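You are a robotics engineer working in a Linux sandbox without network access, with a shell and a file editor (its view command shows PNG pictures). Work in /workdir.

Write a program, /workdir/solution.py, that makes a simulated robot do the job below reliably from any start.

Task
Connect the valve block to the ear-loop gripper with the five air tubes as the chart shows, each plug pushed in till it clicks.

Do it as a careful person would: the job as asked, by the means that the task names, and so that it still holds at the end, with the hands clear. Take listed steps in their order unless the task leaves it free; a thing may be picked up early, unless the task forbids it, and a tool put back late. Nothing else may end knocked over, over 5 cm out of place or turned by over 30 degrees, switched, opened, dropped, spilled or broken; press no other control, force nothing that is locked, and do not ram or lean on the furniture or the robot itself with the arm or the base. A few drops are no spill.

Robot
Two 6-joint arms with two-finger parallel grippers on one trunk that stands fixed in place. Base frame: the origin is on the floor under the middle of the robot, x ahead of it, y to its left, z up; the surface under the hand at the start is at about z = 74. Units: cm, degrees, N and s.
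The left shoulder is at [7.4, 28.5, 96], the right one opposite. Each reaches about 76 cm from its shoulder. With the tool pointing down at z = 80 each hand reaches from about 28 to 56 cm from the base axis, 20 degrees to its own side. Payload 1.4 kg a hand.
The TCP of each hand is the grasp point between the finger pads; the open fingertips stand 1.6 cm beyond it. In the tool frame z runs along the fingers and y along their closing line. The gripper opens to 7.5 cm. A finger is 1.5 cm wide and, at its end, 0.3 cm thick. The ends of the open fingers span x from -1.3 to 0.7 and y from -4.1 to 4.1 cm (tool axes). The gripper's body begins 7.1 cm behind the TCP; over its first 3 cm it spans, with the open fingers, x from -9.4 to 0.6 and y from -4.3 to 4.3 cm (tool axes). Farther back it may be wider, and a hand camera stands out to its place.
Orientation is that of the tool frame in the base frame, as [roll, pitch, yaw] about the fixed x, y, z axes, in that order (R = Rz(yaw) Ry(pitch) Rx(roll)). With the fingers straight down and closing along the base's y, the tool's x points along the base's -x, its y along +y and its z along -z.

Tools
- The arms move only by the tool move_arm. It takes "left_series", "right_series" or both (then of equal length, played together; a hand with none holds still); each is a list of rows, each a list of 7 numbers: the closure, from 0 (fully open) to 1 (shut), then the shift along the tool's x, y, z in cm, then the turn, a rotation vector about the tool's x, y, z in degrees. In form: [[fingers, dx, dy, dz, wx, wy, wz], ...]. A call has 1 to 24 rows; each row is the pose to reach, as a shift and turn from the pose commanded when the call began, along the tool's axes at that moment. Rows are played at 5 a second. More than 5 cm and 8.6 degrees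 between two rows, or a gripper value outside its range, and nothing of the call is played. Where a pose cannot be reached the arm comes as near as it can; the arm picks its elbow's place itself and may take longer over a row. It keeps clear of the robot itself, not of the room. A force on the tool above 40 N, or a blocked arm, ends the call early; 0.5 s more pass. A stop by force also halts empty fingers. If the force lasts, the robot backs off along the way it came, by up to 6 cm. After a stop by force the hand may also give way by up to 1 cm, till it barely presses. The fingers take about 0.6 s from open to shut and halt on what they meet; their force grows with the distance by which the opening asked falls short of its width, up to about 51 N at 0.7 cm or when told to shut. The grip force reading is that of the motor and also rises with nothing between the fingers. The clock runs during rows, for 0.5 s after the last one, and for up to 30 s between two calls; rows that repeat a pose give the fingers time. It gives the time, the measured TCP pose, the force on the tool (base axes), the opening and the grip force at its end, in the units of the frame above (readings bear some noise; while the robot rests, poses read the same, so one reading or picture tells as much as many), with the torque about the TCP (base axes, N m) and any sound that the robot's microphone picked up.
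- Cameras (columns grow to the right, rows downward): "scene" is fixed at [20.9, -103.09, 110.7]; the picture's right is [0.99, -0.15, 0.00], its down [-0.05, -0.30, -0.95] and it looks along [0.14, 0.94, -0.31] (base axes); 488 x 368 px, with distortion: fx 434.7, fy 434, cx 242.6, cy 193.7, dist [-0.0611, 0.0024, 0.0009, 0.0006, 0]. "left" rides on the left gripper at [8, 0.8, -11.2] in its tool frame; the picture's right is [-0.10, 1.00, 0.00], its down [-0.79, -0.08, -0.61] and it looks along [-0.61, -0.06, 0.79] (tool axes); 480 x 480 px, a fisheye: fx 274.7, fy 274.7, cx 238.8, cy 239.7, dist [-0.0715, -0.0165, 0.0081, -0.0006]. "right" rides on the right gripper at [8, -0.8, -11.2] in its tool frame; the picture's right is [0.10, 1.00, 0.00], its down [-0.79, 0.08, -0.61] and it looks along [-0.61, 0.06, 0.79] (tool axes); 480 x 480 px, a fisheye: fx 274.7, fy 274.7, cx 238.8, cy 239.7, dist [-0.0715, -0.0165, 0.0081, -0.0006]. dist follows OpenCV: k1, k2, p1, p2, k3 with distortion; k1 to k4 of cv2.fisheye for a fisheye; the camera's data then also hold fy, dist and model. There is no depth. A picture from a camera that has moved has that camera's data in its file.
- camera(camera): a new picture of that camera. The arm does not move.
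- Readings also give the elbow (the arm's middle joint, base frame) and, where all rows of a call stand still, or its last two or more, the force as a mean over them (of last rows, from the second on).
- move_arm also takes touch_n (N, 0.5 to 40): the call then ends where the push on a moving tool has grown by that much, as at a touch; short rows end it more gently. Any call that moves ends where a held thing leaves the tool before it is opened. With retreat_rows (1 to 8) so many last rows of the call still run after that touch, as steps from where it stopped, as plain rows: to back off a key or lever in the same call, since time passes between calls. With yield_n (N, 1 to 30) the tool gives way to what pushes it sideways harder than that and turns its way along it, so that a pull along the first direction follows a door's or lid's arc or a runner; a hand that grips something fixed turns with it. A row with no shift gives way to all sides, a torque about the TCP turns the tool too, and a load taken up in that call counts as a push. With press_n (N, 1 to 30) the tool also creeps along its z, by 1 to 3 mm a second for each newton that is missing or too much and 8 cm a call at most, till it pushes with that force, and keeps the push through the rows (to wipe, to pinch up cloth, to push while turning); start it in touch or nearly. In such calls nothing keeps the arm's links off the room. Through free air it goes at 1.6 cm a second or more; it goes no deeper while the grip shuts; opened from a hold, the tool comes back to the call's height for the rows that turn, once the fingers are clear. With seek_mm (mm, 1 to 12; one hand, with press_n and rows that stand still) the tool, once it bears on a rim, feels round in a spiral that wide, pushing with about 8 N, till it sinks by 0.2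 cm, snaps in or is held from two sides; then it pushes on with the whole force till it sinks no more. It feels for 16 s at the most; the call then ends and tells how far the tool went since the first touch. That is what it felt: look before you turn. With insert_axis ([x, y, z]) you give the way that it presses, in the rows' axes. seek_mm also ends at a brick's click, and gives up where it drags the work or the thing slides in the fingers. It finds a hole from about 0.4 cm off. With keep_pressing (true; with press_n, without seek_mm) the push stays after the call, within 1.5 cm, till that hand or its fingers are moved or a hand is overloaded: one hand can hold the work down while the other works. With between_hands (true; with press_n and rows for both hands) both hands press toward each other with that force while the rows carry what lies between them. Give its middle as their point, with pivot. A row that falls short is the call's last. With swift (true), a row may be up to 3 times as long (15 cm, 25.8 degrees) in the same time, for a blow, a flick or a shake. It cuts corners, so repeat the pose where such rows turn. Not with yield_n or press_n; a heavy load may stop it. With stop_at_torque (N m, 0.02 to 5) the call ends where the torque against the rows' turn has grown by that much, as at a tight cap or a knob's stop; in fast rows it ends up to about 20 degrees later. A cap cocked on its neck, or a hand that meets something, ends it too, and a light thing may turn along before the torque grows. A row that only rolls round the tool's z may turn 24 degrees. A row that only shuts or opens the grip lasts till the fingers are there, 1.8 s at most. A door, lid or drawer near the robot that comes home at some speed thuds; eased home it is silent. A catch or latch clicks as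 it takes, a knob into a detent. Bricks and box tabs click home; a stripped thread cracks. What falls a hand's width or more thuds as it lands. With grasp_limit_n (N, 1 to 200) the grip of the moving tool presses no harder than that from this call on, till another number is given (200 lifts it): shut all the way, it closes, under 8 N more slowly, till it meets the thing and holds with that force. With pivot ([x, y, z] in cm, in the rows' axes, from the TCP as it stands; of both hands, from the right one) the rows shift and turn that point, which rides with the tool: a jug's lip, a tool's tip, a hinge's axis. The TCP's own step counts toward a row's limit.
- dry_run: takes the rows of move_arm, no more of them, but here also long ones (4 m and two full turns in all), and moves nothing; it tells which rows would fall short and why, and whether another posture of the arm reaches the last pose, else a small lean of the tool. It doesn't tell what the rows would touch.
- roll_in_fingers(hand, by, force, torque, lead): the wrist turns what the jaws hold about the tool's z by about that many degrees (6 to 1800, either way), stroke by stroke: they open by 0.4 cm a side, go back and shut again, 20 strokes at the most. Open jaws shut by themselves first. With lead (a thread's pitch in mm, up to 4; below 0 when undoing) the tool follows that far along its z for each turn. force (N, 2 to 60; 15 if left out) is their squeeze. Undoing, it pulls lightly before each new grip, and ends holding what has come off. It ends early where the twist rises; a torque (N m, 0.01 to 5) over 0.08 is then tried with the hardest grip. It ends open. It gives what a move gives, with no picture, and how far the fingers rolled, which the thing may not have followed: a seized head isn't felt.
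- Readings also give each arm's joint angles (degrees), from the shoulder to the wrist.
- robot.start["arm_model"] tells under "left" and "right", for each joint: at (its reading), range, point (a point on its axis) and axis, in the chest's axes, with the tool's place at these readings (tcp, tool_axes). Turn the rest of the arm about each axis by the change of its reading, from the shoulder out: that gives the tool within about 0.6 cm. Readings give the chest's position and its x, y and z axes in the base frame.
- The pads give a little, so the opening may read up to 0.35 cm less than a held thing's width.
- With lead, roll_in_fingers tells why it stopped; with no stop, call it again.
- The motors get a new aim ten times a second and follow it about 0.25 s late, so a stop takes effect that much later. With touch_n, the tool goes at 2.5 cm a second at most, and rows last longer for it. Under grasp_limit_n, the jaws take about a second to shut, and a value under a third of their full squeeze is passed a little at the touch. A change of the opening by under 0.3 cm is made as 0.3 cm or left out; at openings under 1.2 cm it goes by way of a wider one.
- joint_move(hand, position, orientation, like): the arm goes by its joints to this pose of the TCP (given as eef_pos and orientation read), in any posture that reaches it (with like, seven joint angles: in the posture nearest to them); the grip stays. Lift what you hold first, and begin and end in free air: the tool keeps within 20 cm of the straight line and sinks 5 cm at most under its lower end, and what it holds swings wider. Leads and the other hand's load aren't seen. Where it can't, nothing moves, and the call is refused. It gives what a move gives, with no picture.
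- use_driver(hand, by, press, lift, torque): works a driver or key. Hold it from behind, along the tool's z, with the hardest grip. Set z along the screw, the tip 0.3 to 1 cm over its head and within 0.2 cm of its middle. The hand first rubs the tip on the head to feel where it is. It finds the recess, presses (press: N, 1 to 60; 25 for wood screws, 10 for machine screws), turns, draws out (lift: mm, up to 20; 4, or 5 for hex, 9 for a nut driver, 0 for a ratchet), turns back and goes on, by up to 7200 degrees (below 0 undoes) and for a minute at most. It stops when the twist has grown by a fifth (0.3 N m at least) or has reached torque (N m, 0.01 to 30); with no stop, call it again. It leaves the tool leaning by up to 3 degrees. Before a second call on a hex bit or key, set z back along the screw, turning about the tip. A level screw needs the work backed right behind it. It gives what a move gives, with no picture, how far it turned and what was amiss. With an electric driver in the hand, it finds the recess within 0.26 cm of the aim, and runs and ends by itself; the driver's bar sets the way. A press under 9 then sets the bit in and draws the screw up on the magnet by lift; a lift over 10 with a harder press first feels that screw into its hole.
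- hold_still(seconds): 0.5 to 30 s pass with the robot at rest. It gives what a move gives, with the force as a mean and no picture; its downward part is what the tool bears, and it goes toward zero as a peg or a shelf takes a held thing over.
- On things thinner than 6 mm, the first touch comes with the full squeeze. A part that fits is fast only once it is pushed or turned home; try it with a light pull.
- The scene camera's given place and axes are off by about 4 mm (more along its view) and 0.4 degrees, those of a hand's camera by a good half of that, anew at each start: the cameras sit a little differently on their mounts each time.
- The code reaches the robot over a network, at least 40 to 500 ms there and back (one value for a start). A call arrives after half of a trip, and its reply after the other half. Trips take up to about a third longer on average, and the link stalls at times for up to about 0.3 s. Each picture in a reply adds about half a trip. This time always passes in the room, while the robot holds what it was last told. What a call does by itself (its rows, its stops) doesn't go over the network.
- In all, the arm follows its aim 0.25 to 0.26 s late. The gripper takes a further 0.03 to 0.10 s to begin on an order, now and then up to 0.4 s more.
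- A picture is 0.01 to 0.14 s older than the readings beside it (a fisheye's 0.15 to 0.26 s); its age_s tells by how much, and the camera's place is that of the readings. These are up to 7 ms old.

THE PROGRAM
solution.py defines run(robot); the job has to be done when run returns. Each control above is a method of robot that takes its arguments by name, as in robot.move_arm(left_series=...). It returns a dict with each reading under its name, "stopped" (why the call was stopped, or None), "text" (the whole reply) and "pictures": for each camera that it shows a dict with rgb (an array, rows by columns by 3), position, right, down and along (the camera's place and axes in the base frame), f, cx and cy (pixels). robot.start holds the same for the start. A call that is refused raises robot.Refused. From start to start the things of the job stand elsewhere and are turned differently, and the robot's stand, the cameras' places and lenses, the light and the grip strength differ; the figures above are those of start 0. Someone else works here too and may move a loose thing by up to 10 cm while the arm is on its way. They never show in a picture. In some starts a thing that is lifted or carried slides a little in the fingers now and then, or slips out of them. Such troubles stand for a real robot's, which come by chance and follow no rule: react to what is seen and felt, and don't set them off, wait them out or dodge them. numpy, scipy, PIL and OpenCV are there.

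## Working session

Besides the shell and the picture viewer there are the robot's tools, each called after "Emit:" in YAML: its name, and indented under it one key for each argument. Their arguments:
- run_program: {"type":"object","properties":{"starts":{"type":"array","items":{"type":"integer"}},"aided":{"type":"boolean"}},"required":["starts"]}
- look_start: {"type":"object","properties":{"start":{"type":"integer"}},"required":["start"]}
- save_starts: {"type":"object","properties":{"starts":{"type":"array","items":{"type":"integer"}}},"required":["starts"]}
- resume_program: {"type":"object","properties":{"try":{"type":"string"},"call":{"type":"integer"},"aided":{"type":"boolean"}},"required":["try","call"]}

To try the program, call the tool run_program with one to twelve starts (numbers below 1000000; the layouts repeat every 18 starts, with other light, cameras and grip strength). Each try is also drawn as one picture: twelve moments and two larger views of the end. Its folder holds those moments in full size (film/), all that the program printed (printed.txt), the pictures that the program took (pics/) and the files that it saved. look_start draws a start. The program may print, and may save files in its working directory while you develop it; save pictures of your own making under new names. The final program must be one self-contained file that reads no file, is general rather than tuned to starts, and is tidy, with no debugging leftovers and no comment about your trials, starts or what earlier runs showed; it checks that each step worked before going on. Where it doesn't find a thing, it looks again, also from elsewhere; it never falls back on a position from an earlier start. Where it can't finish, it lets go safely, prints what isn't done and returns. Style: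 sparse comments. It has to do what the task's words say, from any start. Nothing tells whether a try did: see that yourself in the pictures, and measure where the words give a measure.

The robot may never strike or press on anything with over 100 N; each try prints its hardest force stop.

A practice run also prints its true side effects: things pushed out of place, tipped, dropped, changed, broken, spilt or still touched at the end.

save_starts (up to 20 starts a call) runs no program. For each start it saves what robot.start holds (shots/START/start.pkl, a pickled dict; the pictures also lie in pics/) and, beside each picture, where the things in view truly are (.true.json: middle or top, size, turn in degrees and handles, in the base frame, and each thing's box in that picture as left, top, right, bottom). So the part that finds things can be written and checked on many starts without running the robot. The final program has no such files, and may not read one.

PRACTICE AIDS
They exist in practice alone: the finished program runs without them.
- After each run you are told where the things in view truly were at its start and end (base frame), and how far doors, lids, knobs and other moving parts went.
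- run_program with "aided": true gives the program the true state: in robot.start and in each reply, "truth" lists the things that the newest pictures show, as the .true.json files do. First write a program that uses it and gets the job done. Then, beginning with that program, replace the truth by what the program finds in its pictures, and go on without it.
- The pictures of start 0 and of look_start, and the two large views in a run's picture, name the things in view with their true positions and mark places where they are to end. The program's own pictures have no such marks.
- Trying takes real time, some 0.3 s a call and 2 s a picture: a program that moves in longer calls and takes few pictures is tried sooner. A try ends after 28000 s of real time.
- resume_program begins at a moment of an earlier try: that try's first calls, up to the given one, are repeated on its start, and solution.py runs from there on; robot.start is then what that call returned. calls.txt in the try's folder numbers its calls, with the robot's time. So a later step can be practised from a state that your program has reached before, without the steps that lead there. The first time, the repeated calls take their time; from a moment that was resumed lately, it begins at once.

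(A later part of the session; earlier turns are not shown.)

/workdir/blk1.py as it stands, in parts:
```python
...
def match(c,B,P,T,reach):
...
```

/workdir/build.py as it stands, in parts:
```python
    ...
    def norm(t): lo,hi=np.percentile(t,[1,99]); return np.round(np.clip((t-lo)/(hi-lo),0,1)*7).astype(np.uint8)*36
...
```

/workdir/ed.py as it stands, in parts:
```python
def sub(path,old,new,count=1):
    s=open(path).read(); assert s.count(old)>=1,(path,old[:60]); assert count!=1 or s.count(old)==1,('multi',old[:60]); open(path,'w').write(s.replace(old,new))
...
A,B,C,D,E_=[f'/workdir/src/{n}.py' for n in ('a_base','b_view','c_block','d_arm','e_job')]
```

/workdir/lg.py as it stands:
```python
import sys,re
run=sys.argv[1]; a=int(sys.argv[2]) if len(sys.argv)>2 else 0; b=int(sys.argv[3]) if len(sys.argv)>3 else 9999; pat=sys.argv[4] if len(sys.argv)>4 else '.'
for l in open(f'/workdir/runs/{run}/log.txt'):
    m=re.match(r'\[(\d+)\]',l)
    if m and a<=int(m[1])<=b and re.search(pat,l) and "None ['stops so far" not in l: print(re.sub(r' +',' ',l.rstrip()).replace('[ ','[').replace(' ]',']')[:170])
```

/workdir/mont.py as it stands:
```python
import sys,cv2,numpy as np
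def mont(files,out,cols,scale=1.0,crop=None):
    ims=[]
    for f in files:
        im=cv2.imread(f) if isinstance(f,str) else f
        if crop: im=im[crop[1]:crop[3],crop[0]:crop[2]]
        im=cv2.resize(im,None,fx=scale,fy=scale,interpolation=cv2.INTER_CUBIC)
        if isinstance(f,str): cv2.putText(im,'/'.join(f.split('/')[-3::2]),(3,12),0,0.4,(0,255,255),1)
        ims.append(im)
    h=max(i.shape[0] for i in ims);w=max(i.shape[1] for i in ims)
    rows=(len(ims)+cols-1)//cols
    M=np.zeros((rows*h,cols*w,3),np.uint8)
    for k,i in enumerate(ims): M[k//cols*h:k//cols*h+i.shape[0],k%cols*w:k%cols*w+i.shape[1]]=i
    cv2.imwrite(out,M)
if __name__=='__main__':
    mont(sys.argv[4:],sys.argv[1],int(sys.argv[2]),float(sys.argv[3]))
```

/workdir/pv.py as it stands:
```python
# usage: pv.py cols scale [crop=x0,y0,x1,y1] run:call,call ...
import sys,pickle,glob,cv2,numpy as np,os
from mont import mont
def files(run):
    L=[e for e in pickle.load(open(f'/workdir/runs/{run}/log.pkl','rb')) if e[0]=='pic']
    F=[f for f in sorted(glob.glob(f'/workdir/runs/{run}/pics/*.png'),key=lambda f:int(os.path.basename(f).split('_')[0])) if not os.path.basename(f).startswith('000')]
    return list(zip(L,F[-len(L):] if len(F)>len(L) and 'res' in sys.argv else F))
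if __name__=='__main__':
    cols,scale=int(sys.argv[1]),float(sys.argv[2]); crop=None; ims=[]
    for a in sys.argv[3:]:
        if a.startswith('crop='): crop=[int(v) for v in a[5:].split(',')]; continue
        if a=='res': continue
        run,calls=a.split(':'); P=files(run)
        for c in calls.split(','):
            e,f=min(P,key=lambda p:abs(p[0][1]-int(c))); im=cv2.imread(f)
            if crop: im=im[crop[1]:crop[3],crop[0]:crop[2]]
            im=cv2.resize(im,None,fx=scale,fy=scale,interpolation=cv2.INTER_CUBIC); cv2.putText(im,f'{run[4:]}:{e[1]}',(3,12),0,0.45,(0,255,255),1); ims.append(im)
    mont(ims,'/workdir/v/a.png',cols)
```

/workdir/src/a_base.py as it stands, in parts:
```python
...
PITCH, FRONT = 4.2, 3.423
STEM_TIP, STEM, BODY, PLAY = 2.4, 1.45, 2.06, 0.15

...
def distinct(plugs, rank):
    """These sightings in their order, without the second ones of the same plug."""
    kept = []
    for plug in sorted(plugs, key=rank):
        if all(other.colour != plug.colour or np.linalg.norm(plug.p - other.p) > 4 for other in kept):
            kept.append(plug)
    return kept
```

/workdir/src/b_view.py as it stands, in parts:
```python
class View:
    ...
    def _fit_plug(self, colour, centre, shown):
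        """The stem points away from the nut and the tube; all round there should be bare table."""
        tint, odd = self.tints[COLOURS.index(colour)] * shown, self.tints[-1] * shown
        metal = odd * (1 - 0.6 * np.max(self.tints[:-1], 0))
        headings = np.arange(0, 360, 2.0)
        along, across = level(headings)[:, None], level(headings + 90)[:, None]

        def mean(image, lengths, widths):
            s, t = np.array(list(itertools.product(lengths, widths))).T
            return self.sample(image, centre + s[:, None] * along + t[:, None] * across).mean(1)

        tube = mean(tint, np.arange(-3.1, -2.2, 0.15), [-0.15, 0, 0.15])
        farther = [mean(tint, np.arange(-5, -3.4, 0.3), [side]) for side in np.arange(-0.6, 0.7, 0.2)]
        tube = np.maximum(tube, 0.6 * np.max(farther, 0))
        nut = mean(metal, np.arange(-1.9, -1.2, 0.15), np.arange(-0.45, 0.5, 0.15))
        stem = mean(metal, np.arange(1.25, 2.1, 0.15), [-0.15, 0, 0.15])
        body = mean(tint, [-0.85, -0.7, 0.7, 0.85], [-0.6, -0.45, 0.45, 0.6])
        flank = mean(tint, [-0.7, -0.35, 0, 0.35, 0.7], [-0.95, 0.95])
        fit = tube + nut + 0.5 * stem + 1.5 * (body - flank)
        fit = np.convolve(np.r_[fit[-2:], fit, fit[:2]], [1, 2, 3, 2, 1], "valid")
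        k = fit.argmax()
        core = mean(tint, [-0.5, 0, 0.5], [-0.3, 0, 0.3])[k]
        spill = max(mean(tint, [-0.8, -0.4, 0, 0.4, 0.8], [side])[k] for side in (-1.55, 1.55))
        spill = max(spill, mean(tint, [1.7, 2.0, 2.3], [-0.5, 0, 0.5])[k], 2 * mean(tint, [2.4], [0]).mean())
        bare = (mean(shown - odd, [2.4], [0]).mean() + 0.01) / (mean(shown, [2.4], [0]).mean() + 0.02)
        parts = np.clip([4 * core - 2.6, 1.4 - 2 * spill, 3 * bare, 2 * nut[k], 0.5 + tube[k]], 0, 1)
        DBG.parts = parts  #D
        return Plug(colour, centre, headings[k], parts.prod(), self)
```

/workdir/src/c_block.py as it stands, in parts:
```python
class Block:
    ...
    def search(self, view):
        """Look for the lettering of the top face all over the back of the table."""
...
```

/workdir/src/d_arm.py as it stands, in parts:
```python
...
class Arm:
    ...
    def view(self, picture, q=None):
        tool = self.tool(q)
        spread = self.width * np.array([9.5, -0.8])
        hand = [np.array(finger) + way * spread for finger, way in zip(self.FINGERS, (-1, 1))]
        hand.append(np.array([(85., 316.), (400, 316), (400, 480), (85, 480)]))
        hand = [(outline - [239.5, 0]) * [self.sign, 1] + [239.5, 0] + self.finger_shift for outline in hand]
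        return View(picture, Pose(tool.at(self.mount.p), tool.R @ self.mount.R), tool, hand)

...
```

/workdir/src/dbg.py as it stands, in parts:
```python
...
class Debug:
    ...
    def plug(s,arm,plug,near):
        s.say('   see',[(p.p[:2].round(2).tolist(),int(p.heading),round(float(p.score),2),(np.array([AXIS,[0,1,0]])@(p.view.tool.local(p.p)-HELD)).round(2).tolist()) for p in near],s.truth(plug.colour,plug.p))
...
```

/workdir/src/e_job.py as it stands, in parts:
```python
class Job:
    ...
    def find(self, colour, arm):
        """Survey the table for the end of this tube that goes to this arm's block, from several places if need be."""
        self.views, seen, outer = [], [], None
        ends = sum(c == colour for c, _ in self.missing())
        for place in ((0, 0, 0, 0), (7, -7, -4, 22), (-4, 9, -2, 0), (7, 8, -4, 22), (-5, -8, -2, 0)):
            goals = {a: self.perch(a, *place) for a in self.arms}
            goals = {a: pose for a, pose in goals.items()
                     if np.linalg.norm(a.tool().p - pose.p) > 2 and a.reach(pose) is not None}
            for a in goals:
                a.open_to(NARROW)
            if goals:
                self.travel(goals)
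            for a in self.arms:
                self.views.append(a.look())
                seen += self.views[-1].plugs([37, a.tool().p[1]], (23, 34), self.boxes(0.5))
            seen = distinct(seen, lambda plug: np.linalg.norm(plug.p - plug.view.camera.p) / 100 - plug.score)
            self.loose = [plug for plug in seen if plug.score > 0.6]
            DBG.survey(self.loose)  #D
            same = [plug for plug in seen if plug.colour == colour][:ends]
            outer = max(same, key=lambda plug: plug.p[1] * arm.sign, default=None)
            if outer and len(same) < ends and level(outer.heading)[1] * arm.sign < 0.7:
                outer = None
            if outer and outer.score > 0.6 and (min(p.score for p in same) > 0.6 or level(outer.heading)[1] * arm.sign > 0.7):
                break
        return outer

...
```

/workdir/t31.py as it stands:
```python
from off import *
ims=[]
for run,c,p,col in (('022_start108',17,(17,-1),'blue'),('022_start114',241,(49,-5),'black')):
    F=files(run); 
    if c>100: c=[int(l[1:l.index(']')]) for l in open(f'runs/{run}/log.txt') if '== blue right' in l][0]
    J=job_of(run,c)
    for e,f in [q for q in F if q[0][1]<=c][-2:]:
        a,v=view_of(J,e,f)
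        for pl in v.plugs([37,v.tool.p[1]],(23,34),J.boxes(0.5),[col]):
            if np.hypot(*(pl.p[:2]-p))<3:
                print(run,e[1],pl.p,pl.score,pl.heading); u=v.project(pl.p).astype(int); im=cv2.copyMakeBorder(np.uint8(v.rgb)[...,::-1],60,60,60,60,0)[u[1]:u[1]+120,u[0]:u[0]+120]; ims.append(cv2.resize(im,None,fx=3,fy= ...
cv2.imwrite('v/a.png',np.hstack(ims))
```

View /workdir/v/a.png

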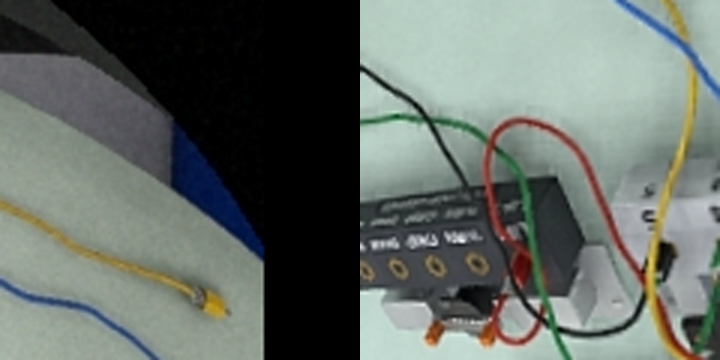

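```bash
cd /workdir && cat > p4.py <<'E'
from ed import *
sub(B,'''        parts = np.clip([4 * core - 2.6, 1.4 - 2 * spill, 3 * bare, 2 * nut[k], 0.5 + tube[k]], 0, 1)
''','''        # A corner of the dark block may show past its outline and pass for the black plug.
        alone = max(0.45, 4 * mean(shown, [1.3], [0]).mean() - 2.4) if colour == "black" else 1
        parts = np.clip([4 * core - 2.6, 1.4 - 2 * spill, 3 * bare, 2 * nut[k], 0.5 + tube[k], alone], 0, 1)
''')
sub(E_,'''            seen = distinct(seen, lambda plug: np.linalg.norm(plug.p - plug.view.camera.p) / 100 - plug.score)
''','''            seen = [plug for plug in seen if plug.p[0] > self.edge - 1.8]
            seen = distinct(seen, lambda plug: np.linalg.norm(plug.p - plug.view.camera.p) / 100 - plug.score)
''')
sub(A,'2.4, 1.45, 2.06, 0.15','2.4, 1.45, 2.06, 0.18')
E
python3 p4.py && python3 build.py && python3 t31.py; sed -n '/def choose/,/def straddle/p' src/e_job.py | head -5
```

```text
88968 6434
022_start108 17 [17.22 -1.04 74.7 ] 0.8511427640914917 258.0
022_start114 235 [48.82 -5.19 74.7 ] 0.4260650396347046 88.0
    def choose(self, arm, plug, detour):
        """The cheapest way to take this plug; the detour is the price of laying it down on its way to the port."""
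        own, foreign = self.tubes_in_the_way(plug)
        options = [(price, arm, grasp) for price, grasp in port_grasps()]
        options += [(price + detour + 1.5 * (carrier is not arm), carrier, grasp) for carrier in self.arms
```

Emit:
run_program:
  starts: [114,115,116,108,109,111,112,117,119,122,123,125]
  aided: true

```text
start 114: the program ran to its end; ended at 592 s after 479 calls; force stops 0; side effects: none; picture: runs/023_start114/film.png
truly, at the start (base frame, cm): blue air tube middle [35.3, 4.1, 74.4]; blue plug middle [38.3, 32.0, 74.7], turned -15.0 degrees; blue plug middle [33.7, -24.1, 74.7], turned -6.0 degrees; red air tube middle [42.1, -3.0, 74.3]; red plug middle [42.1, 25.8, 74.7], turned 0.0 degrees; red plug middle [42.1, -31.8, 74.7], turned 0.0 degrees; yellow air tube middle [34.2, 10.2, 74.5]; yellow plug middle [36.2, 38.0, 74.7], turned -20.0 degrees; yellow plug middle [35.8, -18.0, 74.7], turned -7.0 degrees; green air tube middle [46.5, -1.8, 74.3]; green plug middle [46.0, 27.0, 74.7], turned 1.0 degrees; green plug middle [47.0, -30.6, 74.7], turned 1.0 degrees; black air tube middle [38.6, -11.1, 74.3]; black plug middle [38.4, 17.7, 74.7], turned 0.0 degrees; black plug middle [38.8, -39.9, 74.7], turned 0.0 degrees
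truly, at the end (base frame, cm): blue air tube middle [49.2, 2.6, 78.5]; blue plug middle [54.5, 18.9, 78.7], turned 32.0 degrees; blue plug middle [54.5, -12.3, 78.8], turned 160.0 degrees; red air tube middle [51.2, -0.5, 79.6]; red plug middle [54.5, 14.7, 78.7], turned 29.0 degrees; red plug middle [54.5, -8.1, 78.7], turned 161.0 degrees; yellow air tube middle [48.8, 1.8, 78.2]; yellow plug middle [54.5, 10.5, 78.7], turned 61.0 degrees; yellow plug middle [50.3, -16.5, 75.0], turned -18.0 degrees; green air tube middle [51.1, -8.7, 80.9]; green plug middle [54.5, 6.3, 78.7], turned 30.0 degrees; green plug middle [54.5, -24.9, 78.7], turned 148.0 degrees; black air tube middle [50.8, -9.4, 80.7]; black plug middle [54.5, 2.1, 78.7], turned 29.0 degrees; black plug middle [54.5, -16.5, 78.7], turned -179.0 degrees
[304] Trying again: the fingers missed the yellow tube
[321] Trying again: no hand gets at the yellow plug for the gripper block
[336] Trying again: no hand gets at the yellow plug for the gripper block
[351] Trying again: no hand gets at the yellow plug for the gripper block
[366] Trying again: no hand gets at the yellow plug for the gripper block
[414] Trying again: no hand gets at the yellow plug for the gripper block
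[429] Trying again: no hand gets at the yellow plug for the gripper block
[444] Trying again: no hand gets at the yellow plug for the gripper block
[461] Trying again: no hand gets at the yellow plug for the gripper block
[476] Trying again: no hand gets at the yellow plug for the gripper block
[479] SUM seated 9 t=591.9 real=1331

start 115: the program ran to its end; ended at 583 s after 388 calls; force stops 0; side effects: none; picture: runs/023_start115/film.png
truly, at the start (base frame, cm): blue air tube middle [32.0, -21.2, 74.3]; blue plug middle [29.8, 7.5, 74.7], turned 4.0 degrees; blue plug middle [33.9, -49.9, 74.7], turned 4.0 degrees; red air tube middle [44.2, -6.0, 74.4]; red plug middle [44.1, 22.7, 74.7], turned -2.0 degrees; red plug middle [42.8, -34.6, 74.7], turned -4.0 degrees; yellow air tube middle [24.4, -5.5, 74.3]; yellow plug middle [23.7, 23.3, 74.7], turned 1.0 degrees; yellow plug middle [25.0, -34.3, 74.7], turned 1.0 degrees; green air tube middle [42.2, -11.6, 74.3]; green plug middle [47.2, 16.3, 74.7], turned -14.0 degrees; green plug middle [40.7, -40.1, 74.7], turned -8.0 degrees; black air tube middle [36.0, -3.7, 74.3]; black plug middle [39.6, 24.9, 74.7], turned -7.0 degrees; black plug middle [30.6, -31.8, 74.7], turned -23.0 degrees; tube chart middle [71.2, -15.7, 87.3], turned -93.0 degrees
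truly, at the end (base frame, cm): blue air tube middle [44.8, -8.0, 79.7]; blue plug middle [49.5, 8.9, 78.7], turned 29.0 degrees; blue plug middle [49.5, -22.3, 78.7], turned 119.0 degrees; red air tube middle [45.6, -10.0, 79.4]; red plug middle [49.5, 4.7, 78.7], turned 24.0 degrees; red plug middle [49.5, -18.1, 78.7], turned 162.0 degrees; yellow air tube middle [45.0, -14.3, 81.9]; yellow plug middle [49.5, 0.5, 78.7], turned 29.0 degrees; yellow plug middle [49.5, -30.7, 78.7], turned 158.0 degrees; green air tube middle [48.0, -19.8, 81.2]; green plug middle [49.5, -3.7, 78.7], turned 19.0 degrees; green plug middle [49.5, -34.9, 78.7], turned -163.0 degrees; black air tube middle [47.9, -17.8, 81.6]; black plug middle [49.5, -7.9, 78.7], turned 29.0 degrees; black plug middle [49.5, -26.5, 78.7], turned -128.0 degrees; tube chart middle [71.2, -15.7, 87.3], turned -93.0 degrees
[388] SUM seated 10 t=582.6 real=1378

start 116: the program ran to its end; ended at 631 s after 364 calls; force stops 0; side effects: none; picture: runs/023_start116/film.png
truly, at the start (base frame, cm): blue air tube middle [31.5, 6.7, 74.3]; blue plug middle [31.1, 35.4, 74.7], turned 2.0 degrees; blue plug middle [30.1, -22.0, 74.7], turned -6.0 degrees; red air tube middle [45.9, -12.4, 74.4]; red plug middle [41.5, 15.9, 74.7], turned 1.0 degrees; red plug middle [51.4, -40.6, 74.7], turned 10.0 degrees; yellow air tube middle [27.4, -4.2, 74.3]; yellow plug middle [28.3, 24.6, 74.7], turned -2.0 degrees; yellow plug middle [26.6, -33.0, 74.7], turned -2.0 degrees; green air tube middle [44.2, -3.3, 74.3]; green plug middle [46.6, 25.1, 74.7], turned 3.0 degrees; green plug middle [41.6, -31.9, 74.7], turned -7.0 degrees; black air tube middle [36.1, -3.9, 74.3]; black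 plug middle [39.8, 24.7, 74.7], turned -7.0 degrees; black plug middle [32.2, -32.5, 74.7], turned -9.0 degrees
truly, at the end (base frame, cm): blue air tube middle [49.7, 3.9, 80.5]; blue plug middle [54.5, 18.9, 78.7], turned 29.0 degrees; blue plug middle [54.5, -12.3, 78.7], turned 145.0 degrees; red air tube middle [52.6, 0.7, 79.4]; red plug middle [54.5, 14.7, 78.7], turned 30.0 degrees; red plug middle [54.5, -8.1, 78.7], turned 118.0 degrees; yellow air tube middle [50.6, -4.5, 80.5]; yellow plug middle [54.5, 10.5, 78.7], turned 29.0 degrees; yellow plug middle [54.5, -20.7, 78.7], turned 142.0 degrees; green air tube middle [53.2, -9.6, 81.3]; green plug middle [54.5, 6.3, 78.7], turned 30.0 degrees; green plug middle [54.5, -24.9, 78.7], turned -179.0 degrees; black air tube middle [57.0, -13.1, 81.9]; black plug middle [54.5, 2.1, 78.7], turned 28.0 degrees; black plug middle [54.5, -16.5, 78.7], turned 180.0 degrees
[364] SUM seated 10 t=628.9 real=1231

start 108: the program ran to its end; ended at 1166 s after 846 calls; force stops 0; side effects: none; picture: runs/023_start108/film.png
truly, at the start (base frame, cm): blue air tube middle [29.8, -10.8, 74.3]; blue plug middle [31.1, 17.9, 74.7], turned -3.0 degrees; blue plug middle [28.6, -39.6, 74.7], turned -4.0 degrees; red air tube middle [37.6, -7.2, 74.3]; red plug middle [40.7, 21.5, 74.7], turned -6.0 degrees; red plug middle [34.6, -35.8, 74.7], turned -6.0 degrees; yellow air tube middle [26.9, -24.8, 74.3]; yellow plug middle [24.7, 3.9, 74.7], turned 5.0 degrees; yellow plug middle [29.2, -53.5, 74.7], turned 4.0 degrees; green air tube middle [40.6, -19.3, 74.3]; green plug middle [42.0, 9.4, 74.7], turned -9.0 degrees; green plug middle [41.0, -48.1, 74.7], turned 1.0 degrees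; black air tube middle [39.1, -25.7, 74.3]; black plug middle [39.6, 3.1, 74.7], turned -4.0 degrees; black plug middle [39.3, -54.5, 74.7], turned 0.0 degrees
truly, at the end (base frame, cm): blue air tube middle [46.1, -15.4, 82.4]; blue plug middle [49.5, 3.9, 78.7], turned 28.0 degrees; blue plug middle [49.5, -27.3, 78.7], turned 119.0 degrees; red air tube middle [44.5, -12.3, 80.1]; red plug middle [49.5, -0.3, 78.7], turned 31.0 degrees; red plug middle [49.5, -23.1, 78.7], turned -178.0 degrees; yellow air tube middle [45.4, -19.6, 80.4]; yellow plug middle [49.5, -4.5, 78.7], turned 27.0 degrees; yellow plug middle [49.5, -35.7, 78.7], turned 82.0 degrees; green air tube middle [49.0, -25.5, 83.2]; green plug middle [49.5, -8.7, 78.7], turned 25.0 degrees; green plug middle [49.5, -39.9, 78.7], turned 121.0 degrees; black air tube middle [45.8, -21.7, 80.7]; black plug middle [49.5, -12.9, 78.7], turned 61.0 degrees; black plug middle [49.5, -31.5, 78.7], turned 1.0 degrees
[28] Trying again: the fingers missed the red tube
[67] Trying again: the fingers do not get round the black plug
[80] Trying again: the fingers missed the black tube
[323] Trying again: the right hand fell short by 3.4 cm
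[329] Trying again: the right hand fell short by 3.1 cm
[335] Trying again: the right hand fell short by 5.0 cm
[339] Trying again: the right hand fell short by 4.3 cm
[357] Trying again: the blue tube is taut
[363] Trying again: the right hand fell short by 3.5 cm
[369] Trying again: the right hand fell short by 6.9 cm
[370] Trying again: the right hand fell short by 3.1 cm
[374] Trying again: the right hand fell short by 5.0 cm
[380] Trying again: the right hand fell short by 3.4 cm
[385] Trying again: no hand gets at the blue plug for the gripper block
[389] Trying again: the right hand fell short by 3.3 cm
[396] Trying again: the right hand fell short by 6.5 cm
[400] Trying again: the right hand fell short by 5.8 cm
[404] Trying again: the right hand fell short by 3.6 cm
[411] Trying again: the right hand fell short by 6.7 cm
[415] Trying again: the right hand fell short by 6.2 cm
[419] Trying again: the right hand fell short by 3.7 cm
[423] Trying again: the right hand fell short by 3.2 cm
[430] Trying again: the right hand fell short by 6.4 cm
[434] Trying again: the right hand fell short by 6.0 cm
[438] Trying again: the right hand fell short by 3.6 cm
[442] Trying again: the right hand fell short by 3.1 cm
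[446] Trying again: the right hand fell short by 3.4 cm
[468] Trying again: the yellow plug is not where it was
[531] Trying again: the green plug does not stay put
[846] SUM seated 10 t=1165.8 real=3207

start 109: the program ran to its end; ended at 448 s after 332 calls; force stops 0; side effects: none; picture: runs/023_start109/film.png
truly, at the start (base frame, cm): blue air tube middle [24.0, -15.1, 74.3]; blue plug middle [23.8, 13.7, 74.7], turned 0.0 degrees; blue plug middle [24.2, -43.9, 74.7], turned 0.0 degrees; red air tube middle [31.8, -13.1, 74.4]; red plug middle [32.1, 15.6, 74.7], turned 0.0 degrees; red plug middle [28.6, -41.6, 74.7], turned -18.0 degrees; yellow air tube middle [26.8, -4.8, 74.3]; yellow plug middle [24.1, 23.9, 74.7], turned 5.0 degrees; yellow plug middle [29.5, -33.5, 74.7], turned 6.0 degrees; green air tube middle [36.8, -5.7, 74.3]; green plug middle [39.4, 23.0, 74.7], turned -5.0 degrees; green plug middle [34.2, -34.4, 74.7], turned -5.0 degrees; black air tube middle [30.2, -20.3, 74.3]; black plug middle [28.9, 8.3, 74.7], turned 5.0 degrees; black plug middle [33.2, -48.8, 74.7], turned 4.0 degrees; tube chart middle [67.8, -6.3, 87.3], turned -94.0 degrees
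truly, at the end (base frame, cm): blue air tube middle [39.5, -6.2, 80.5]; blue plug middle [44.5, 8.9, 78.7], turned 28.0 degrees; blue plug middle [44.5, -22.3, 78.7], turned 151.0 degrees; red air tube middle [42.7, -10.9, 79.9]; red plug middle [44.5, 4.7, 78.7], turned 27.0 degrees; red plug middle [44.5, -18.1, 78.7], turned 154.0 degrees; yellow air tube middle [40.1, -14.6, 80.4]; yellow plug middle [44.5, 0.5, 78.7], turned 29.0 degrees; yellow plug middle [44.5, -30.7, 78.7], turned -178.0 degrees; green air tube middle [42.2, -17.9, 81.2]; green plug middle [44.5, -3.7, 78.7], turned 29.0 degrees; green plug middle [44.5, -34.9, 78.7], turned -118.0 degrees; black air tube middle [41.5, -20.6, 80.1]; black plug middle [44.5, -7.9, 78.7], turned 29.0 degrees; black plug middle [44.5, -26.5, 78.7], turned -178.0 degrees
[332] SUM seated 10 t=447.6 real=1145

start 111: the program ran to its end; ended at 818 s after 536 calls; force stops 0; side effects: none; picture: runs/023_start111/film.png
truly, at the start (base frame, cm): blue air tube middle [34.3, -1.8, 74.3]; blue plug middle [34.1, 27.0, 74.7], turned 0.0 degrees; blue plug middle [34.6, -30.6, 74.7], turned 0.0 degrees; red air tube middle [41.8, -9.9, 74.3]; red plug middle [40.7, 18.8, 74.7], turned 6.0 degrees; red plug middle [41.5, -38.8, 74.7], turned -1.0 degrees; yellow air tube middle [29.3, -0.7, 74.3]; yellow plug middle [29.3, 28.1, 74.7], turned 0.0 degrees; yellow plug middle [29.2, -29.5, 74.7], turned 0.0 degrees; green air tube middle [43.5, -2.6, 74.3]; green plug middle [42.1, 26.2, 74.7], turned -1.0 degrees; green plug middle [44.4, -31.4, 74.7], turned 0.0 degrees; black air tube middle [40.9, 3.8, 74.3]; black plug middle [43.3, 32.5, 74.7], turned -3.0 degrees; black plug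 middle [38.6, -24.9, 74.7], turned -5.0 degrees
truly, at the end (base frame, cm): blue air tube middle [52.1, -2.1, 81.3]; blue plug middle [54.5, 13.9, 78.7], turned 30.0 degrees; blue plug middle [54.5, -17.3, 78.7], turned 120.0 degrees; red air tube middle [50.5, -3.6, 79.5]; red plug middle [54.5, 9.7, 78.7], turned 26.0 degrees; red plug middle [54.5, -13.1, 78.7], turned 148.0 degrees; yellow air tube middle [61.3, -14.7, 78.8]; yellow plug middle [54.5, 5.5, 78.8], turned 30.0 degrees; yellow plug middle [54.5, -25.7, 78.7], turned -179.0 degrees; green air tube middle [52.9, -13.3, 79.5]; green plug middle [54.5, 1.3, 78.7], turned 27.0 degrees; green plug middle [54.5, -29.9, 78.7], turned -148.0 degrees; black air tube middle [50.1, -11.0, 78.7]; black plug middle [54.5, -2.9, 78.7], turned 30.0 degrees; black plug middle [54.5, -21.5, 78.7], turned -61.0 degrees
[258] Trying again: the yellow plug sits badly in the fingers
[281] Trying again: the right hand fell short by 4.0 cm
[298] Trying again: the right hand fell short by 3.7 cm
[315] Trying again: the right hand fell short by 3.7 cm
[336] Trying again: the yellow plug sits badly in the fingers
[355] Trying again: the right hand fell short by 3.7 cm
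[376] Trying again: the right hand fell short by 3.7 cm
[397] Trying again: the right hand fell short by 3.7 cm
[433] Trying again: the yellow plug sits badly in the fingers
[454] Trying again: the right hand fell short by 3.8 cm
[536] SUM seated 10 t=817.2 real=1859

start 112: the program ran to its end; ended at 605 s after 340 calls; force stops 0; side effects: none; picture: runs/023_start112/film.png
truly, at the start (base frame, cm): blue air tube middle [29.8, -19.8, 74.3]; blue plug middle [28.1, 8.9, 74.7], turned 3.0 degrees; blue plug middle [31.6, -48.5, 74.7], turned 3.0 degrees; red air tube middle [34.9, -7.1, 74.3]; red plug middle [35.0, 21.7, 74.7], turned 0.0 degrees; red plug middle [34.7, -35.9, 74.7], turned 0.0 degrees; yellow air tube middle [24.3, -16.9, 74.3]; yellow plug middle [22.5, 11.8, 74.7], turned 3.0 degrees; yellow plug middle [26.0, -45.7, 74.7], turned 3.0 degrees; green air tube middle [43.0, -11.4, 74.3]; green plug middle [44.3, 17.3, 74.7], turned -2.0 degrees; green plug middle [41.8, -40.2, 74.7], turned -2.0 degrees; black air tube middle [32.1, -13.4, 74.3]; black plug middle [31.2, 15.4, 74.7], turned 2.0 degrees; black plug middle [33.0, -42.1, 74.7], turned 2.0 degrees; tube chart middle [73.2, -22.4, 87.3], turned -97.0 degrees
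truly, at the end (base frame, cm): blue air tube middle [44.4, -6.1, 81.0]; blue plug middle [49.5, 8.9, 78.7], turned 29.0 degrees; blue plug middle [49.5, -22.3, 78.7], turned 131.0 degrees; red air tube middle [45.3, -9.4, 79.4]; red plug middle [49.5, 4.7, 78.7], turned 30.0 degrees; red plug middle [49.5, -18.1, 78.8], turned -178.0 degrees; yellow air tube middle [44.5, -14.9, 80.9]; yellow plug middle [49.5, 0.5, 78.7], turned 29.0 degrees; yellow plug middle [49.5, -30.7, 78.7], turned 163.0 degrees; green air tube middle [46.7, -18.7, 81.4]; green plug middle [49.5, -3.7, 78.7], turned 29.0 degrees; green plug middle [49.5, -34.9, 78.7], turned 171.0 degrees; black air tube middle [44.8, -18.8, 79.2]; black plug middle [49.5, -7.9, 78.7], turned 28.0 degrees; black plug middle [49.5, -26.5, 78.7], turned -170.0 degrees; tube chart middle [73.2, -22.4, 87.3], turned -97.0 degrees
[340] SUM seated 10 t=603.9 real=1338

start 117: the program ran to its end; ended at 673 s after 491 calls; force stops 0; side effects: none; picture: runs/023_start117/film.png
truly, at the start (base frame, cm): blue air tube middle [25.6, -4.1, 74.3]; blue plug middle [28.5, 24.6, 74.7], turned -6.0 degrees; blue plug middle [22.7, -32.7, 74.7], turned -6.0 degrees; red air tube middle [32.4, -10.0, 74.3]; red plug middle [32.8, 18.8, 74.7], turned -1.0 degrees; red plug middle [32.1, -38.7, 74.7], turned -1.0 degrees; yellow air tube middle [19.3, -12.5, 74.3]; yellow plug middle [18.1, 16.3, 74.7], turned 2.0 degrees; yellow plug middle [20.4, -41.3, 74.7], turned 2.0 degrees; green air tube middle [37.6, -8.7, 74.3]; green plug middle [39.1, 20.0, 74.7], turned -3.0 degrees; green plug middle [36.1, -37.5, 74.7], turned -3.0 degrees; black air tube middle [33.6, -22.0, 74.3];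 black plug middle [33.9, 6.8, 74.7], turned 0.0 degrees; black plug middle [33.4, -50.8, 74.7], turned 0.0 degrees; tube chart middle [65.5, -11.6, 87.3], turned -92.0 degrees
truly, at the end (base frame, cm): blue air tube middle [47.0, -10.2, 82.6]; blue plug middle [44.5, 8.9, 78.7], turned 31.0 degrees; blue plug middle [44.5, -22.3, 78.7], turned 118.0 degrees; red air tube middle [40.2, -9.1, 79.7]; red plug middle [44.5, 4.7, 78.7], turned 29.0 degrees; red plug middle [44.5, -18.1, 78.9], turned 150.0 degrees; yellow air tube middle [45.1, -16.8, 83.1]; yellow plug middle [44.5, 0.5, 78.7], turned 30.0 degrees; yellow plug middle [44.5, -30.7, 78.7], turned 89.0 degrees; green air tube middle [44.0, -18.0, 80.6]; green plug middle [44.5, -3.7, 78.7], turned 37.0 degrees; green plug middle [44.5, -34.9, 78.7], turned -148.0 degrees; black air tube middle [51.8, -16.1, 80.7]; black plug middle [44.5, -7.9, 78.7], turned 30.0 degrees; black plug middle [44.5, -26.5, 78.7], turned -120.0 degrees; tube chart middle [65.5, -11.6, 87.3], turned -92.0 degrees
[27] Trying again: the fingers missed the red tube
[491] SUM seated 10 t=672.5 real=1346

start 119: the program ran to its end; ended at 593 s after 409 calls; force stops 0; side effects: none; picture: runs/023_start119/film.png
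truly, at the start (base frame, cm): blue air tube middle [24.2, -6.8, 74.3]; blue plug middle [24.3, 22.0, 74.7], turned 0.0 degrees; blue plug middle [24.0, -35.6, 74.7], turned 0.0 degrees; red air tube middle [36.1, -17.7, 74.4]; red plug middle [33.8, 9.2, 74.7], turned -25.0 degrees; red plug middle [41.2, -45.2, 74.7], turned 4.0 degrees; yellow air tube middle [18.7, -0.6, 74.3]; yellow plug middle [17.8, 28.2, 74.7], turned 2.0 degrees; yellow plug middle [19.5, -29.4, 74.7], turned 2.0 degrees; green air tube middle [36.6, -1.3, 74.3]; green plug middle [36.6, 27.3, 74.7], turned -2.0 degrees; green plug middle [35.8, -29.4, 74.7], turned 12.0 degrees; black air tube middle [30.6, -13.7, 74.3]; black plug middle [28.4, 15.0, 74.7], turned 4.0 degrees; black plug middle [32.7, -42.4, 74.7], turned 4.0 degrees; tube chart middle [66.1, 0.1, 87.3], turned -84.0 degrees
truly, at the end (base frame, cm): blue air tube middle [43.0, -2.2, 80.1]; blue plug middle [44.5, 13.9, 78.7], turned 32.0 degrees; blue plug middle [44.5, -17.3, 78.7], turned 151.0 degrees; red air tube middle [47.8, -7.0, 80.5]; red plug middle [44.5, 9.7, 78.7], turned 32.0 degrees; red plug middle [44.5, -13.1, 78.7], turned 120.0 degrees; yellow air tube middle [41.7, -9.9, 80.5]; yellow plug middle [44.5, 5.5, 78.7], turned 30.0 degrees; yellow plug middle [44.5, -25.7, 78.7], turned -178.0 degrees; green air tube middle [43.9, -12.9, 80.2]; green plug middle [44.5, 1.3, 78.7], turned 29.0 degrees; green plug middle [44.5, -29.9, 78.7], turned -121.0 degrees; black air tube middle [51.4, -14.2, 80.9]; black plug middle [44.5, -2.9, 78.7], turned 30.0 degrees; black plug middle [44.5, -21.5, 78.7], turned -179.0 degrees; tube chart middle [66.1, 0.1, 87.3], turned -84.0 degrees
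[329] Trying again: the fingers do not get round the yellow plug
[409] SUM seated 10 t=592.5 real=1336

start 122: the program ran to its end; ended at 553 s after 334 calls; force stops 0; side effects: none; picture: runs/023_start122/film.png
truly, at the start (base frame, cm): blue air tube middle [40.6, 8.7, 74.3]; blue plug middle [40.0, 36.4, 74.7], turned 12.0 degrees; blue plug middle [34.1, -18.3, 74.7], turned -3.0 degrees; red air tube middle [34.3, -4.6, 74.5]; red plug middle [37.4, 22.9, 74.7], turned -18.0 degrees; red plug middle [37.2, -32.6, 74.7], turned 0.0 degrees; yellow air tube middle [23.3, -2.4, 74.3]; yellow plug middle [24.3, 26.4, 74.7], turned -2.0 degrees; yellow plug middle [22.3, -31.2, 74.7], turned -2.0 degrees; green air tube middle [37.1, 5.0, 74.3]; green plug middle [32.4, 33.2, 74.7], turned 6.0 degrees; green plug middle [41.8, -23.2, 74.7], turned 9.0 degrees; black air tube middle [31.9, -3.4, 74.3]; black plug middle [31.4, 25.3, 74.7], turned 1.0 degrees; black plug middle [32.5, -32.2, 74.7], turned 1.0 degrees; tube chart middle [71.9, 6.5, 87.3], turned -80.0 degrees
truly, at the end (base frame, cm): blue air tube middle [49.0, 1.7, 80.7]; blue plug middle [49.5, 18.9, 78.7], turned 29.0 degrees; blue plug middle [49.5, -12.3, 78.7], turned 137.0 degrees; red air tube middle [48.3, -1.2, 79.8]; red plug middle [49.5, 14.7, 78.7], turned 32.0 degrees; red plug middle [49.5, -8.1, 78.8], turned 118.0 degrees; yellow air tube middle [46.5, -5.3, 80.4]; yellow plug middle [49.5, 10.5, 78.7], turned 29.0 degrees; yellow plug middle [49.5, -20.7, 78.7], turned -180.0 degrees; green air tube middle [49.6, -10.7, 83.1]; green plug middle [49.5, 6.3, 78.7], turned 28.0 degrees; green plug middle [49.5, -24.9, 78.7], turned 60.0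 degrees; black air tube middle [54.1, -12.3, 83.0]; black plug middle [49.5, 2.1, 78.7], turned 29.0 degrees; black plug middle [49.5, -16.5, 78.7], turned 180.0 degrees; tube chart middle [71.9, 6.5, 87.3], turned -80.0 degrees
[334] SUM seated 10 t=551.8 real=1228

start 123: the program ran to its end; ended at 558 s after 390 calls; force stops 0; side effects: none; picture: runs/023_start123/film.png
truly, at the start (base frame, cm): blue air tube middle [34.4, -20.6, 74.3]; blue plug middle [32.7, 8.1, 74.7], turned 3.0 degrees; blue plug middle [36.1, -49.4, 74.7], turned 3.0 degrees; red air tube middle [45.9, -6.9, 74.5]; red plug middle [47.8, 21.6, 74.7], turned 2.0 degrees; red plug middle [40.3, -35.0, 74.7], turned 167.0 degrees; yellow air tube middle [29.4, -13.5, 74.3]; yellow plug middle [29.8, 15.3, 74.7], turned -1.0 degrees; yellow plug middle [29.1, -42.3, 74.7], turned -1.0 degrees; green air tube middle [49.0, -13.2, 74.4]; green plug middle [43.9, 14.5, 74.7], turned 22.0 degrees; green plug middle [50.0, -41.8, 74.7], turned 6.0 degrees; black air tube middle [43.4, -19.4, 74.3]; black plug middle [37.8, 8.5, 74.7], turned 10.0 degrees; black plug middle [48.0, -47.5, 74.7], turned 2.0 degrees
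truly, at the end (base frame, cm): blue air tube middle [57.7, -6.3, 83.5]; blue plug middle [54.5, 8.9, 78.7], turned 34.0 degrees; blue plug middle [54.5, -22.3, 78.7], turned -120.0 degrees; red air tube middle [48.6, -6.8, 80.5]; red plug middle [54.5, 4.7, 78.7], turned -2.0 degrees; red plug middle [54.5, -18.1, 78.7], turned 161.0 degrees; yellow air tube middle [49.0, -14.1, 81.2]; yellow plug middle [54.5, 0.5, 78.7], turned 29.0 degrees; yellow plug middle [54.5, -30.7, 78.7], turned 121.0 degrees; green air tube middle [50.4, -17.2, 80.8]; green plug middle [54.5, -3.7, 78.7], turned 29.0 degrees; green plug middle [54.5, -34.9, 78.7], turned 30.0 degrees; black air tube middle [49.2, -14.7, 80.4]; black plug middle [54.5, -7.9, 78.7], turned 29.0 degrees; black plug middle [54.5, -26.5, 78.7], turned 31.0 degrees
[390] SUM seated 10 t=558.0 real=1336

start 125: the program ran to its end; ended at 455 s after 335 calls; force stops 0; side effects: none; picture: runs/023_start125/film.png
truly, at the start (base frame, cm): blue air tube middle [33.0, -9.5, 74.3]; blue plug middle [35.5, 19.2, 74.7], turned -5.0 degrees; blue plug middle [30.2, -38.2, 74.7], turned -5.0 degrees; red air tube middle [38.9, 7.9, 74.3]; red plug middle [39.0, 36.7, 74.7], turned 0.0 degrees; red plug middle [37.8, -20.8, 74.7], turned -6.0 degrees; yellow air tube middle [32.6, -12.7, 74.4]; yellow plug middle [29.8, 14.9, 74.7], turned -14.0 degrees; yellow plug middle [36.1, -40.6, 74.7], turned 0.0 degrees; green air tube middle [47.6, -8.1, 74.3]; green plug middle [47.4, 20.7, 74.7], turned 0.0 degrees; green plug middle [47.8, -36.9, 74.7], turned 0.0 degrees; black air tube middle [40.2, 0.9, 74.3]; black plug middle [40.8, 29.7, 74.7], turned -1.0 degrees; black plug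 middle [39.6, -27.9, 74.7], turned -3.0 degrees
truly, at the end (base frame, cm): blue air tube middle [49.3, 3.5, 81.4]; blue plug middle [54.5, 18.9, 78.7], turned 29.0 degrees; blue plug middle [54.5, -12.3, 78.7], turned 121.0 degrees; red air tube middle [48.5, 3.6, 80.7]; red plug middle [54.5, 14.7, 78.7], turned 40.0 degrees; red plug middle [54.5, -8.1, 78.7], turned 152.0 degrees; yellow air tube middle [50.6, -4.7, 80.5]; yellow plug middle [54.5, 10.5, 78.7], turned 28.0 degrees; yellow plug middle [54.5, -20.7, 78.7], turned 151.0 degrees; green air tube middle [51.5, -8.9, 81.1]; green plug middle [54.5, 6.3, 78.7], turned 30.0 degrees; green plug middle [54.5, -24.9, 78.7], turned 120.0 degrees; black air tube middle [60.4, -8.1, 81.0]; black plug middle [54.5, 2.1, 78.7], turned 30.0 degrees; black plug middle [54.5, -16.5, 78.7], turned -132.0 degrees
[335] SUM seated 10 t=454.4 real=1025
```

```bash
cd /workdir && sed -i "s/m=re.search(r'foreign (\[\\\\d.\]+) (\\\\w+) (\\\\d+)',l)/m=None/" t23.py && cat > t23.py <<'E'
import re,glob,sys
for f in sorted(glob.glob(f'/workdir/runs/{sys.argv[1]}*/log.txt')):
    out=[]; cur=None; seq=''; ch=''
    for l in open(f):
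        m=re.match(r'\[(\d+)\] == (\w+) (left|right)',l)
        if m:
            key=m[2][:3]+m[3][0].upper()
            if key!=cur:
                if cur: out.append(f"{cur}:{seq}")
                cur,seq=key,''
        m=re.match(r'\[(\d+)\] == stage (\w+)',l)
        if m: seq+=f"S{m[2][:3]} "
        m=re.search(r'choose \w+ \(.*?\) \S+ \((?:np.float64\()?([\d.]+)',l)
        if m: ch='' if float(m[1])<0.1 else f"!{float(m[1]):.1f}"
        m=re.search(r'drag (\w+)',l)
        if m: seq+=('o' if m[1][:3]==cur[:3] else 'x')+' '
        if ' rake ' in l: seq+='R '
        if ' regrip ' in l: seq+=''
        if 'heard: pop' in l: seq+='pop '
        m=re.search(r'width ([\d.]+) \[(.*)\] \((.*)\)',l)
        if m: seq+=('P' if re.match(r'-?(0|9|17), 35.0, 0',m[3]) else 'A')+ch+' '
        if ' lay ' in l: seq+='L '
        if 'Trying' in l: seq+='# ' if 'no hand' not in l else '_'
    out.append(f"{cur}:{seq}")
    print(f.split('/')[-2][9:],' | '.join(o.strip()[:130] for o in out if o.strip()[-2:]!=':P'))
E
python3 t23.py 023; python3 lg.py 023_start114 150 330 '==|survey|choose|width|lay|drag|rake|Try|miss|pinched'
```

```text
108 blaL:x # x # o # o o A L P | yelL:A L P | bluR:A L # # o # # o # # o # # o # # _# # # # # # # # # # # # | yelR:# A L # A L P | greR:# A L P pop | bluR:A L P | blaR:o o A L P
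109 redR:x P!0.8 | bluR:A L P | blaR:A L P
111 blaL:P!0.4 | bluR:P!0.4 | yelR:A L P # L L A L # L L A L # L L A L # L L P # L L A L # L L A L # L L A L # L L A L P!1.2 # L L A L # L L | yelR:A L P!1.2
112 greL:A L P | bluR:x x P
114 redR:x A L P | bluR:P!0.4 | yelR:o # ____ | yelR:_____
115 greL:A L P | redR:P pop | bluR:x P | greR:A L P
116 redR:A L P | bluR:x P
117 blaL:x # x A L P | yelL:R A L P | redL:o A L P | redR:o P | bluR:x Syel R o P | yelR:A L P
119 yelL:R A L P | redR:A L P | yelR:# A L P
122 redR:P!0.4 | bluR:x x P
123 blaL:A L P | greL:A L P | bluR:A L o P | blaR:A L P | greR:A L P
125 blaL:x P | redR:A L Sblu A!2.1 L P | blaR:P!0.4
[159] miss left [-0.87 0.34 -0.79] [0.02 0.12 -1.13 -1.03 -0.15 0.45]
[175] survey bla(38 -42 262) blu(33 -23 256) gre(46 -33 280) red(41 -30 254) yel(36 -18 268)
[175] == red right at [41.41 -30.41] 254.0 t=240.7 real=605
[175] choose right (0.0, 35.0, 0.0, 3.7) 0.0 (2.0925, ('black', array([40.22, -30.59, 74.35]))) [2.1, 2.1, 2.1, 2.1, 2.1, 2.1, 2.1, 2.1, 2.1]
[177] choose right (0.0, 35.0, 0.0, 3.7) 0.0 (2.1475, ('black', array([41.45, -28.95, 74.35]))) [2.1, 2.1, 2.1, 2.2, 2.2, 2.2, 2.1, 2.1, 2.1]
[177] drag black [42.84 -25.66] 61 [-4.11 2.31] right (15, 0, 0)
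[185] pinched 2 0.34 [0.21 -0.07 -0.14]
[193] survey bla(37 -27 66) bla(37 -40 282) blu(33 -23 256) gre(46 -33 280) red(38 -28 266) yel(36 -18 268)
[193] == red right at [38.15 -28.29] 266.0 t=269.6 real=651
[193] choose right (180.0, 18.0, 0.0, 2.2) 1.48 (0.0, None) [4.1, 4.1, 4.1, 4.2, 4.6, 4.1, 4.1, 4.1, 4.1]
[195] choose right (180.0, 18.0, 0.0, 2.2) 1.48 (0.0, None) [4.1, 4.1, 4.1, 4.2, 4.5, 4.1, 4.1, 4.1, 4.1]
[200] width 1.4 [0.1 0.05 -0.24] (180, 18, 0) 2.2
[201] lay [42. -26.04 75.83] True
[208] survey bla(38 -40 276) blu(33 -23 256) gre(46 -33 282) red(41 -28 296) yel(36 -18 268)
[208] == red right at [41.24 -27.69] 296.0 t=290.1 real=694
[208] choose right (0.0, 35.0, 0.0, 3.7) 0.0 (0.0, None) [0.0, 0.0, 0.0, 0.0, 0.0, 0.0, 0.0, 0.0, 0.0]
[210] choose right (0.0, 35.0, 0.0, 3.7) 0.0 (0.0, None) [0.0, 0.0, 0.0, 0.0, 0.0, 0.0, 0.0, 0.0, 0.0]
[215] width 1.43 [0.07 -0.19 0.01] (0, 35.0, 0) 3.7
[232] survey bla(37 -40 270) blu(34 -23 260) gre(46 -34 280) yel(36 -18 274)
[232] == blue right at [33.93 -23.19] 260.0 t=326.3 real=809
[232] choose right (0.0, 35.0, 0.0, 3.7) 0.0 (0.4, None) [0.4, 0.4, 0.4, 0.4, 0.4, 0.4, 0.4, 0.4, 0.4]
[234] choose right (0.0, 35.0, 0.0, 3.7) 0.0 (0.4, None) [0.4, 0.4, 0.4, 0.4, 0.4, 0.4, 0.4, 0.4, 0.4]
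[239] width 1.43 [0.03 0.01 -0.11] (0, 35.0, 0) 3.7
[256] survey bla(37 -40 270) gre(46 -34 282)
[256] == black right at [37.47 -40.08] 270.0 t=360.9 real=902
[256] choose right (0.0, 35.0, 0.0, 3.7) 0.0 (0.0, None) [0.0, 0.0, 0.0, 0.0, 0.0, 0.0, 0.0, 0.0, 0.0]
[258] choose right (0.0, 35.0, 0.0, 3.7) 0.0 (0.0, None) [0.0, 0.0, 0.0, 0.0, 0.0, 0.0, 0.0, 0.0, 0.0]
[265] width 1.4 [-0.05 -0.13 -0.25] (0, 35.0, 0) 3.7
[283] survey gre(46 -34 282)
[286] survey gre(47 -34 280)
[289] survey gre(47 -34 280)
[292] survey gre(46 -34 282)
[295] survey gre(46 -34 282)
[295] == yellow right at None None t=409.9 real=1016
[295] drag yellow [40.57 5.84] 67 [5. -5.] left (0, 0, 0)
[303] pinched 2 0.0 [0.74 -0.35 -0.03]
[304] Trying again: the fingers missed the yellow tube
[309] survey gre(46 -34 282)
[312] survey gre(46 -34 282)
[315] survey gre(46 -34 282)
[318] survey gre(46 -34 282)
[321] survey gre(46 -34 282)
[321] == yellow right at None None t=440.2 real=1068
[321] Trying again: no hand gets at the yellow plug for the gripper block
[324] survey gre(46 -34 282)
[327] survey gre(46 -34 282)
[330] survey gre(46 -34 282)
```

```bash
cd /workdir && python3 pv.py 4 0.8 023_start114:232,238,241,243,245,256,283,286,289,292,295,294 && echo ok
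```

```text
ok
```

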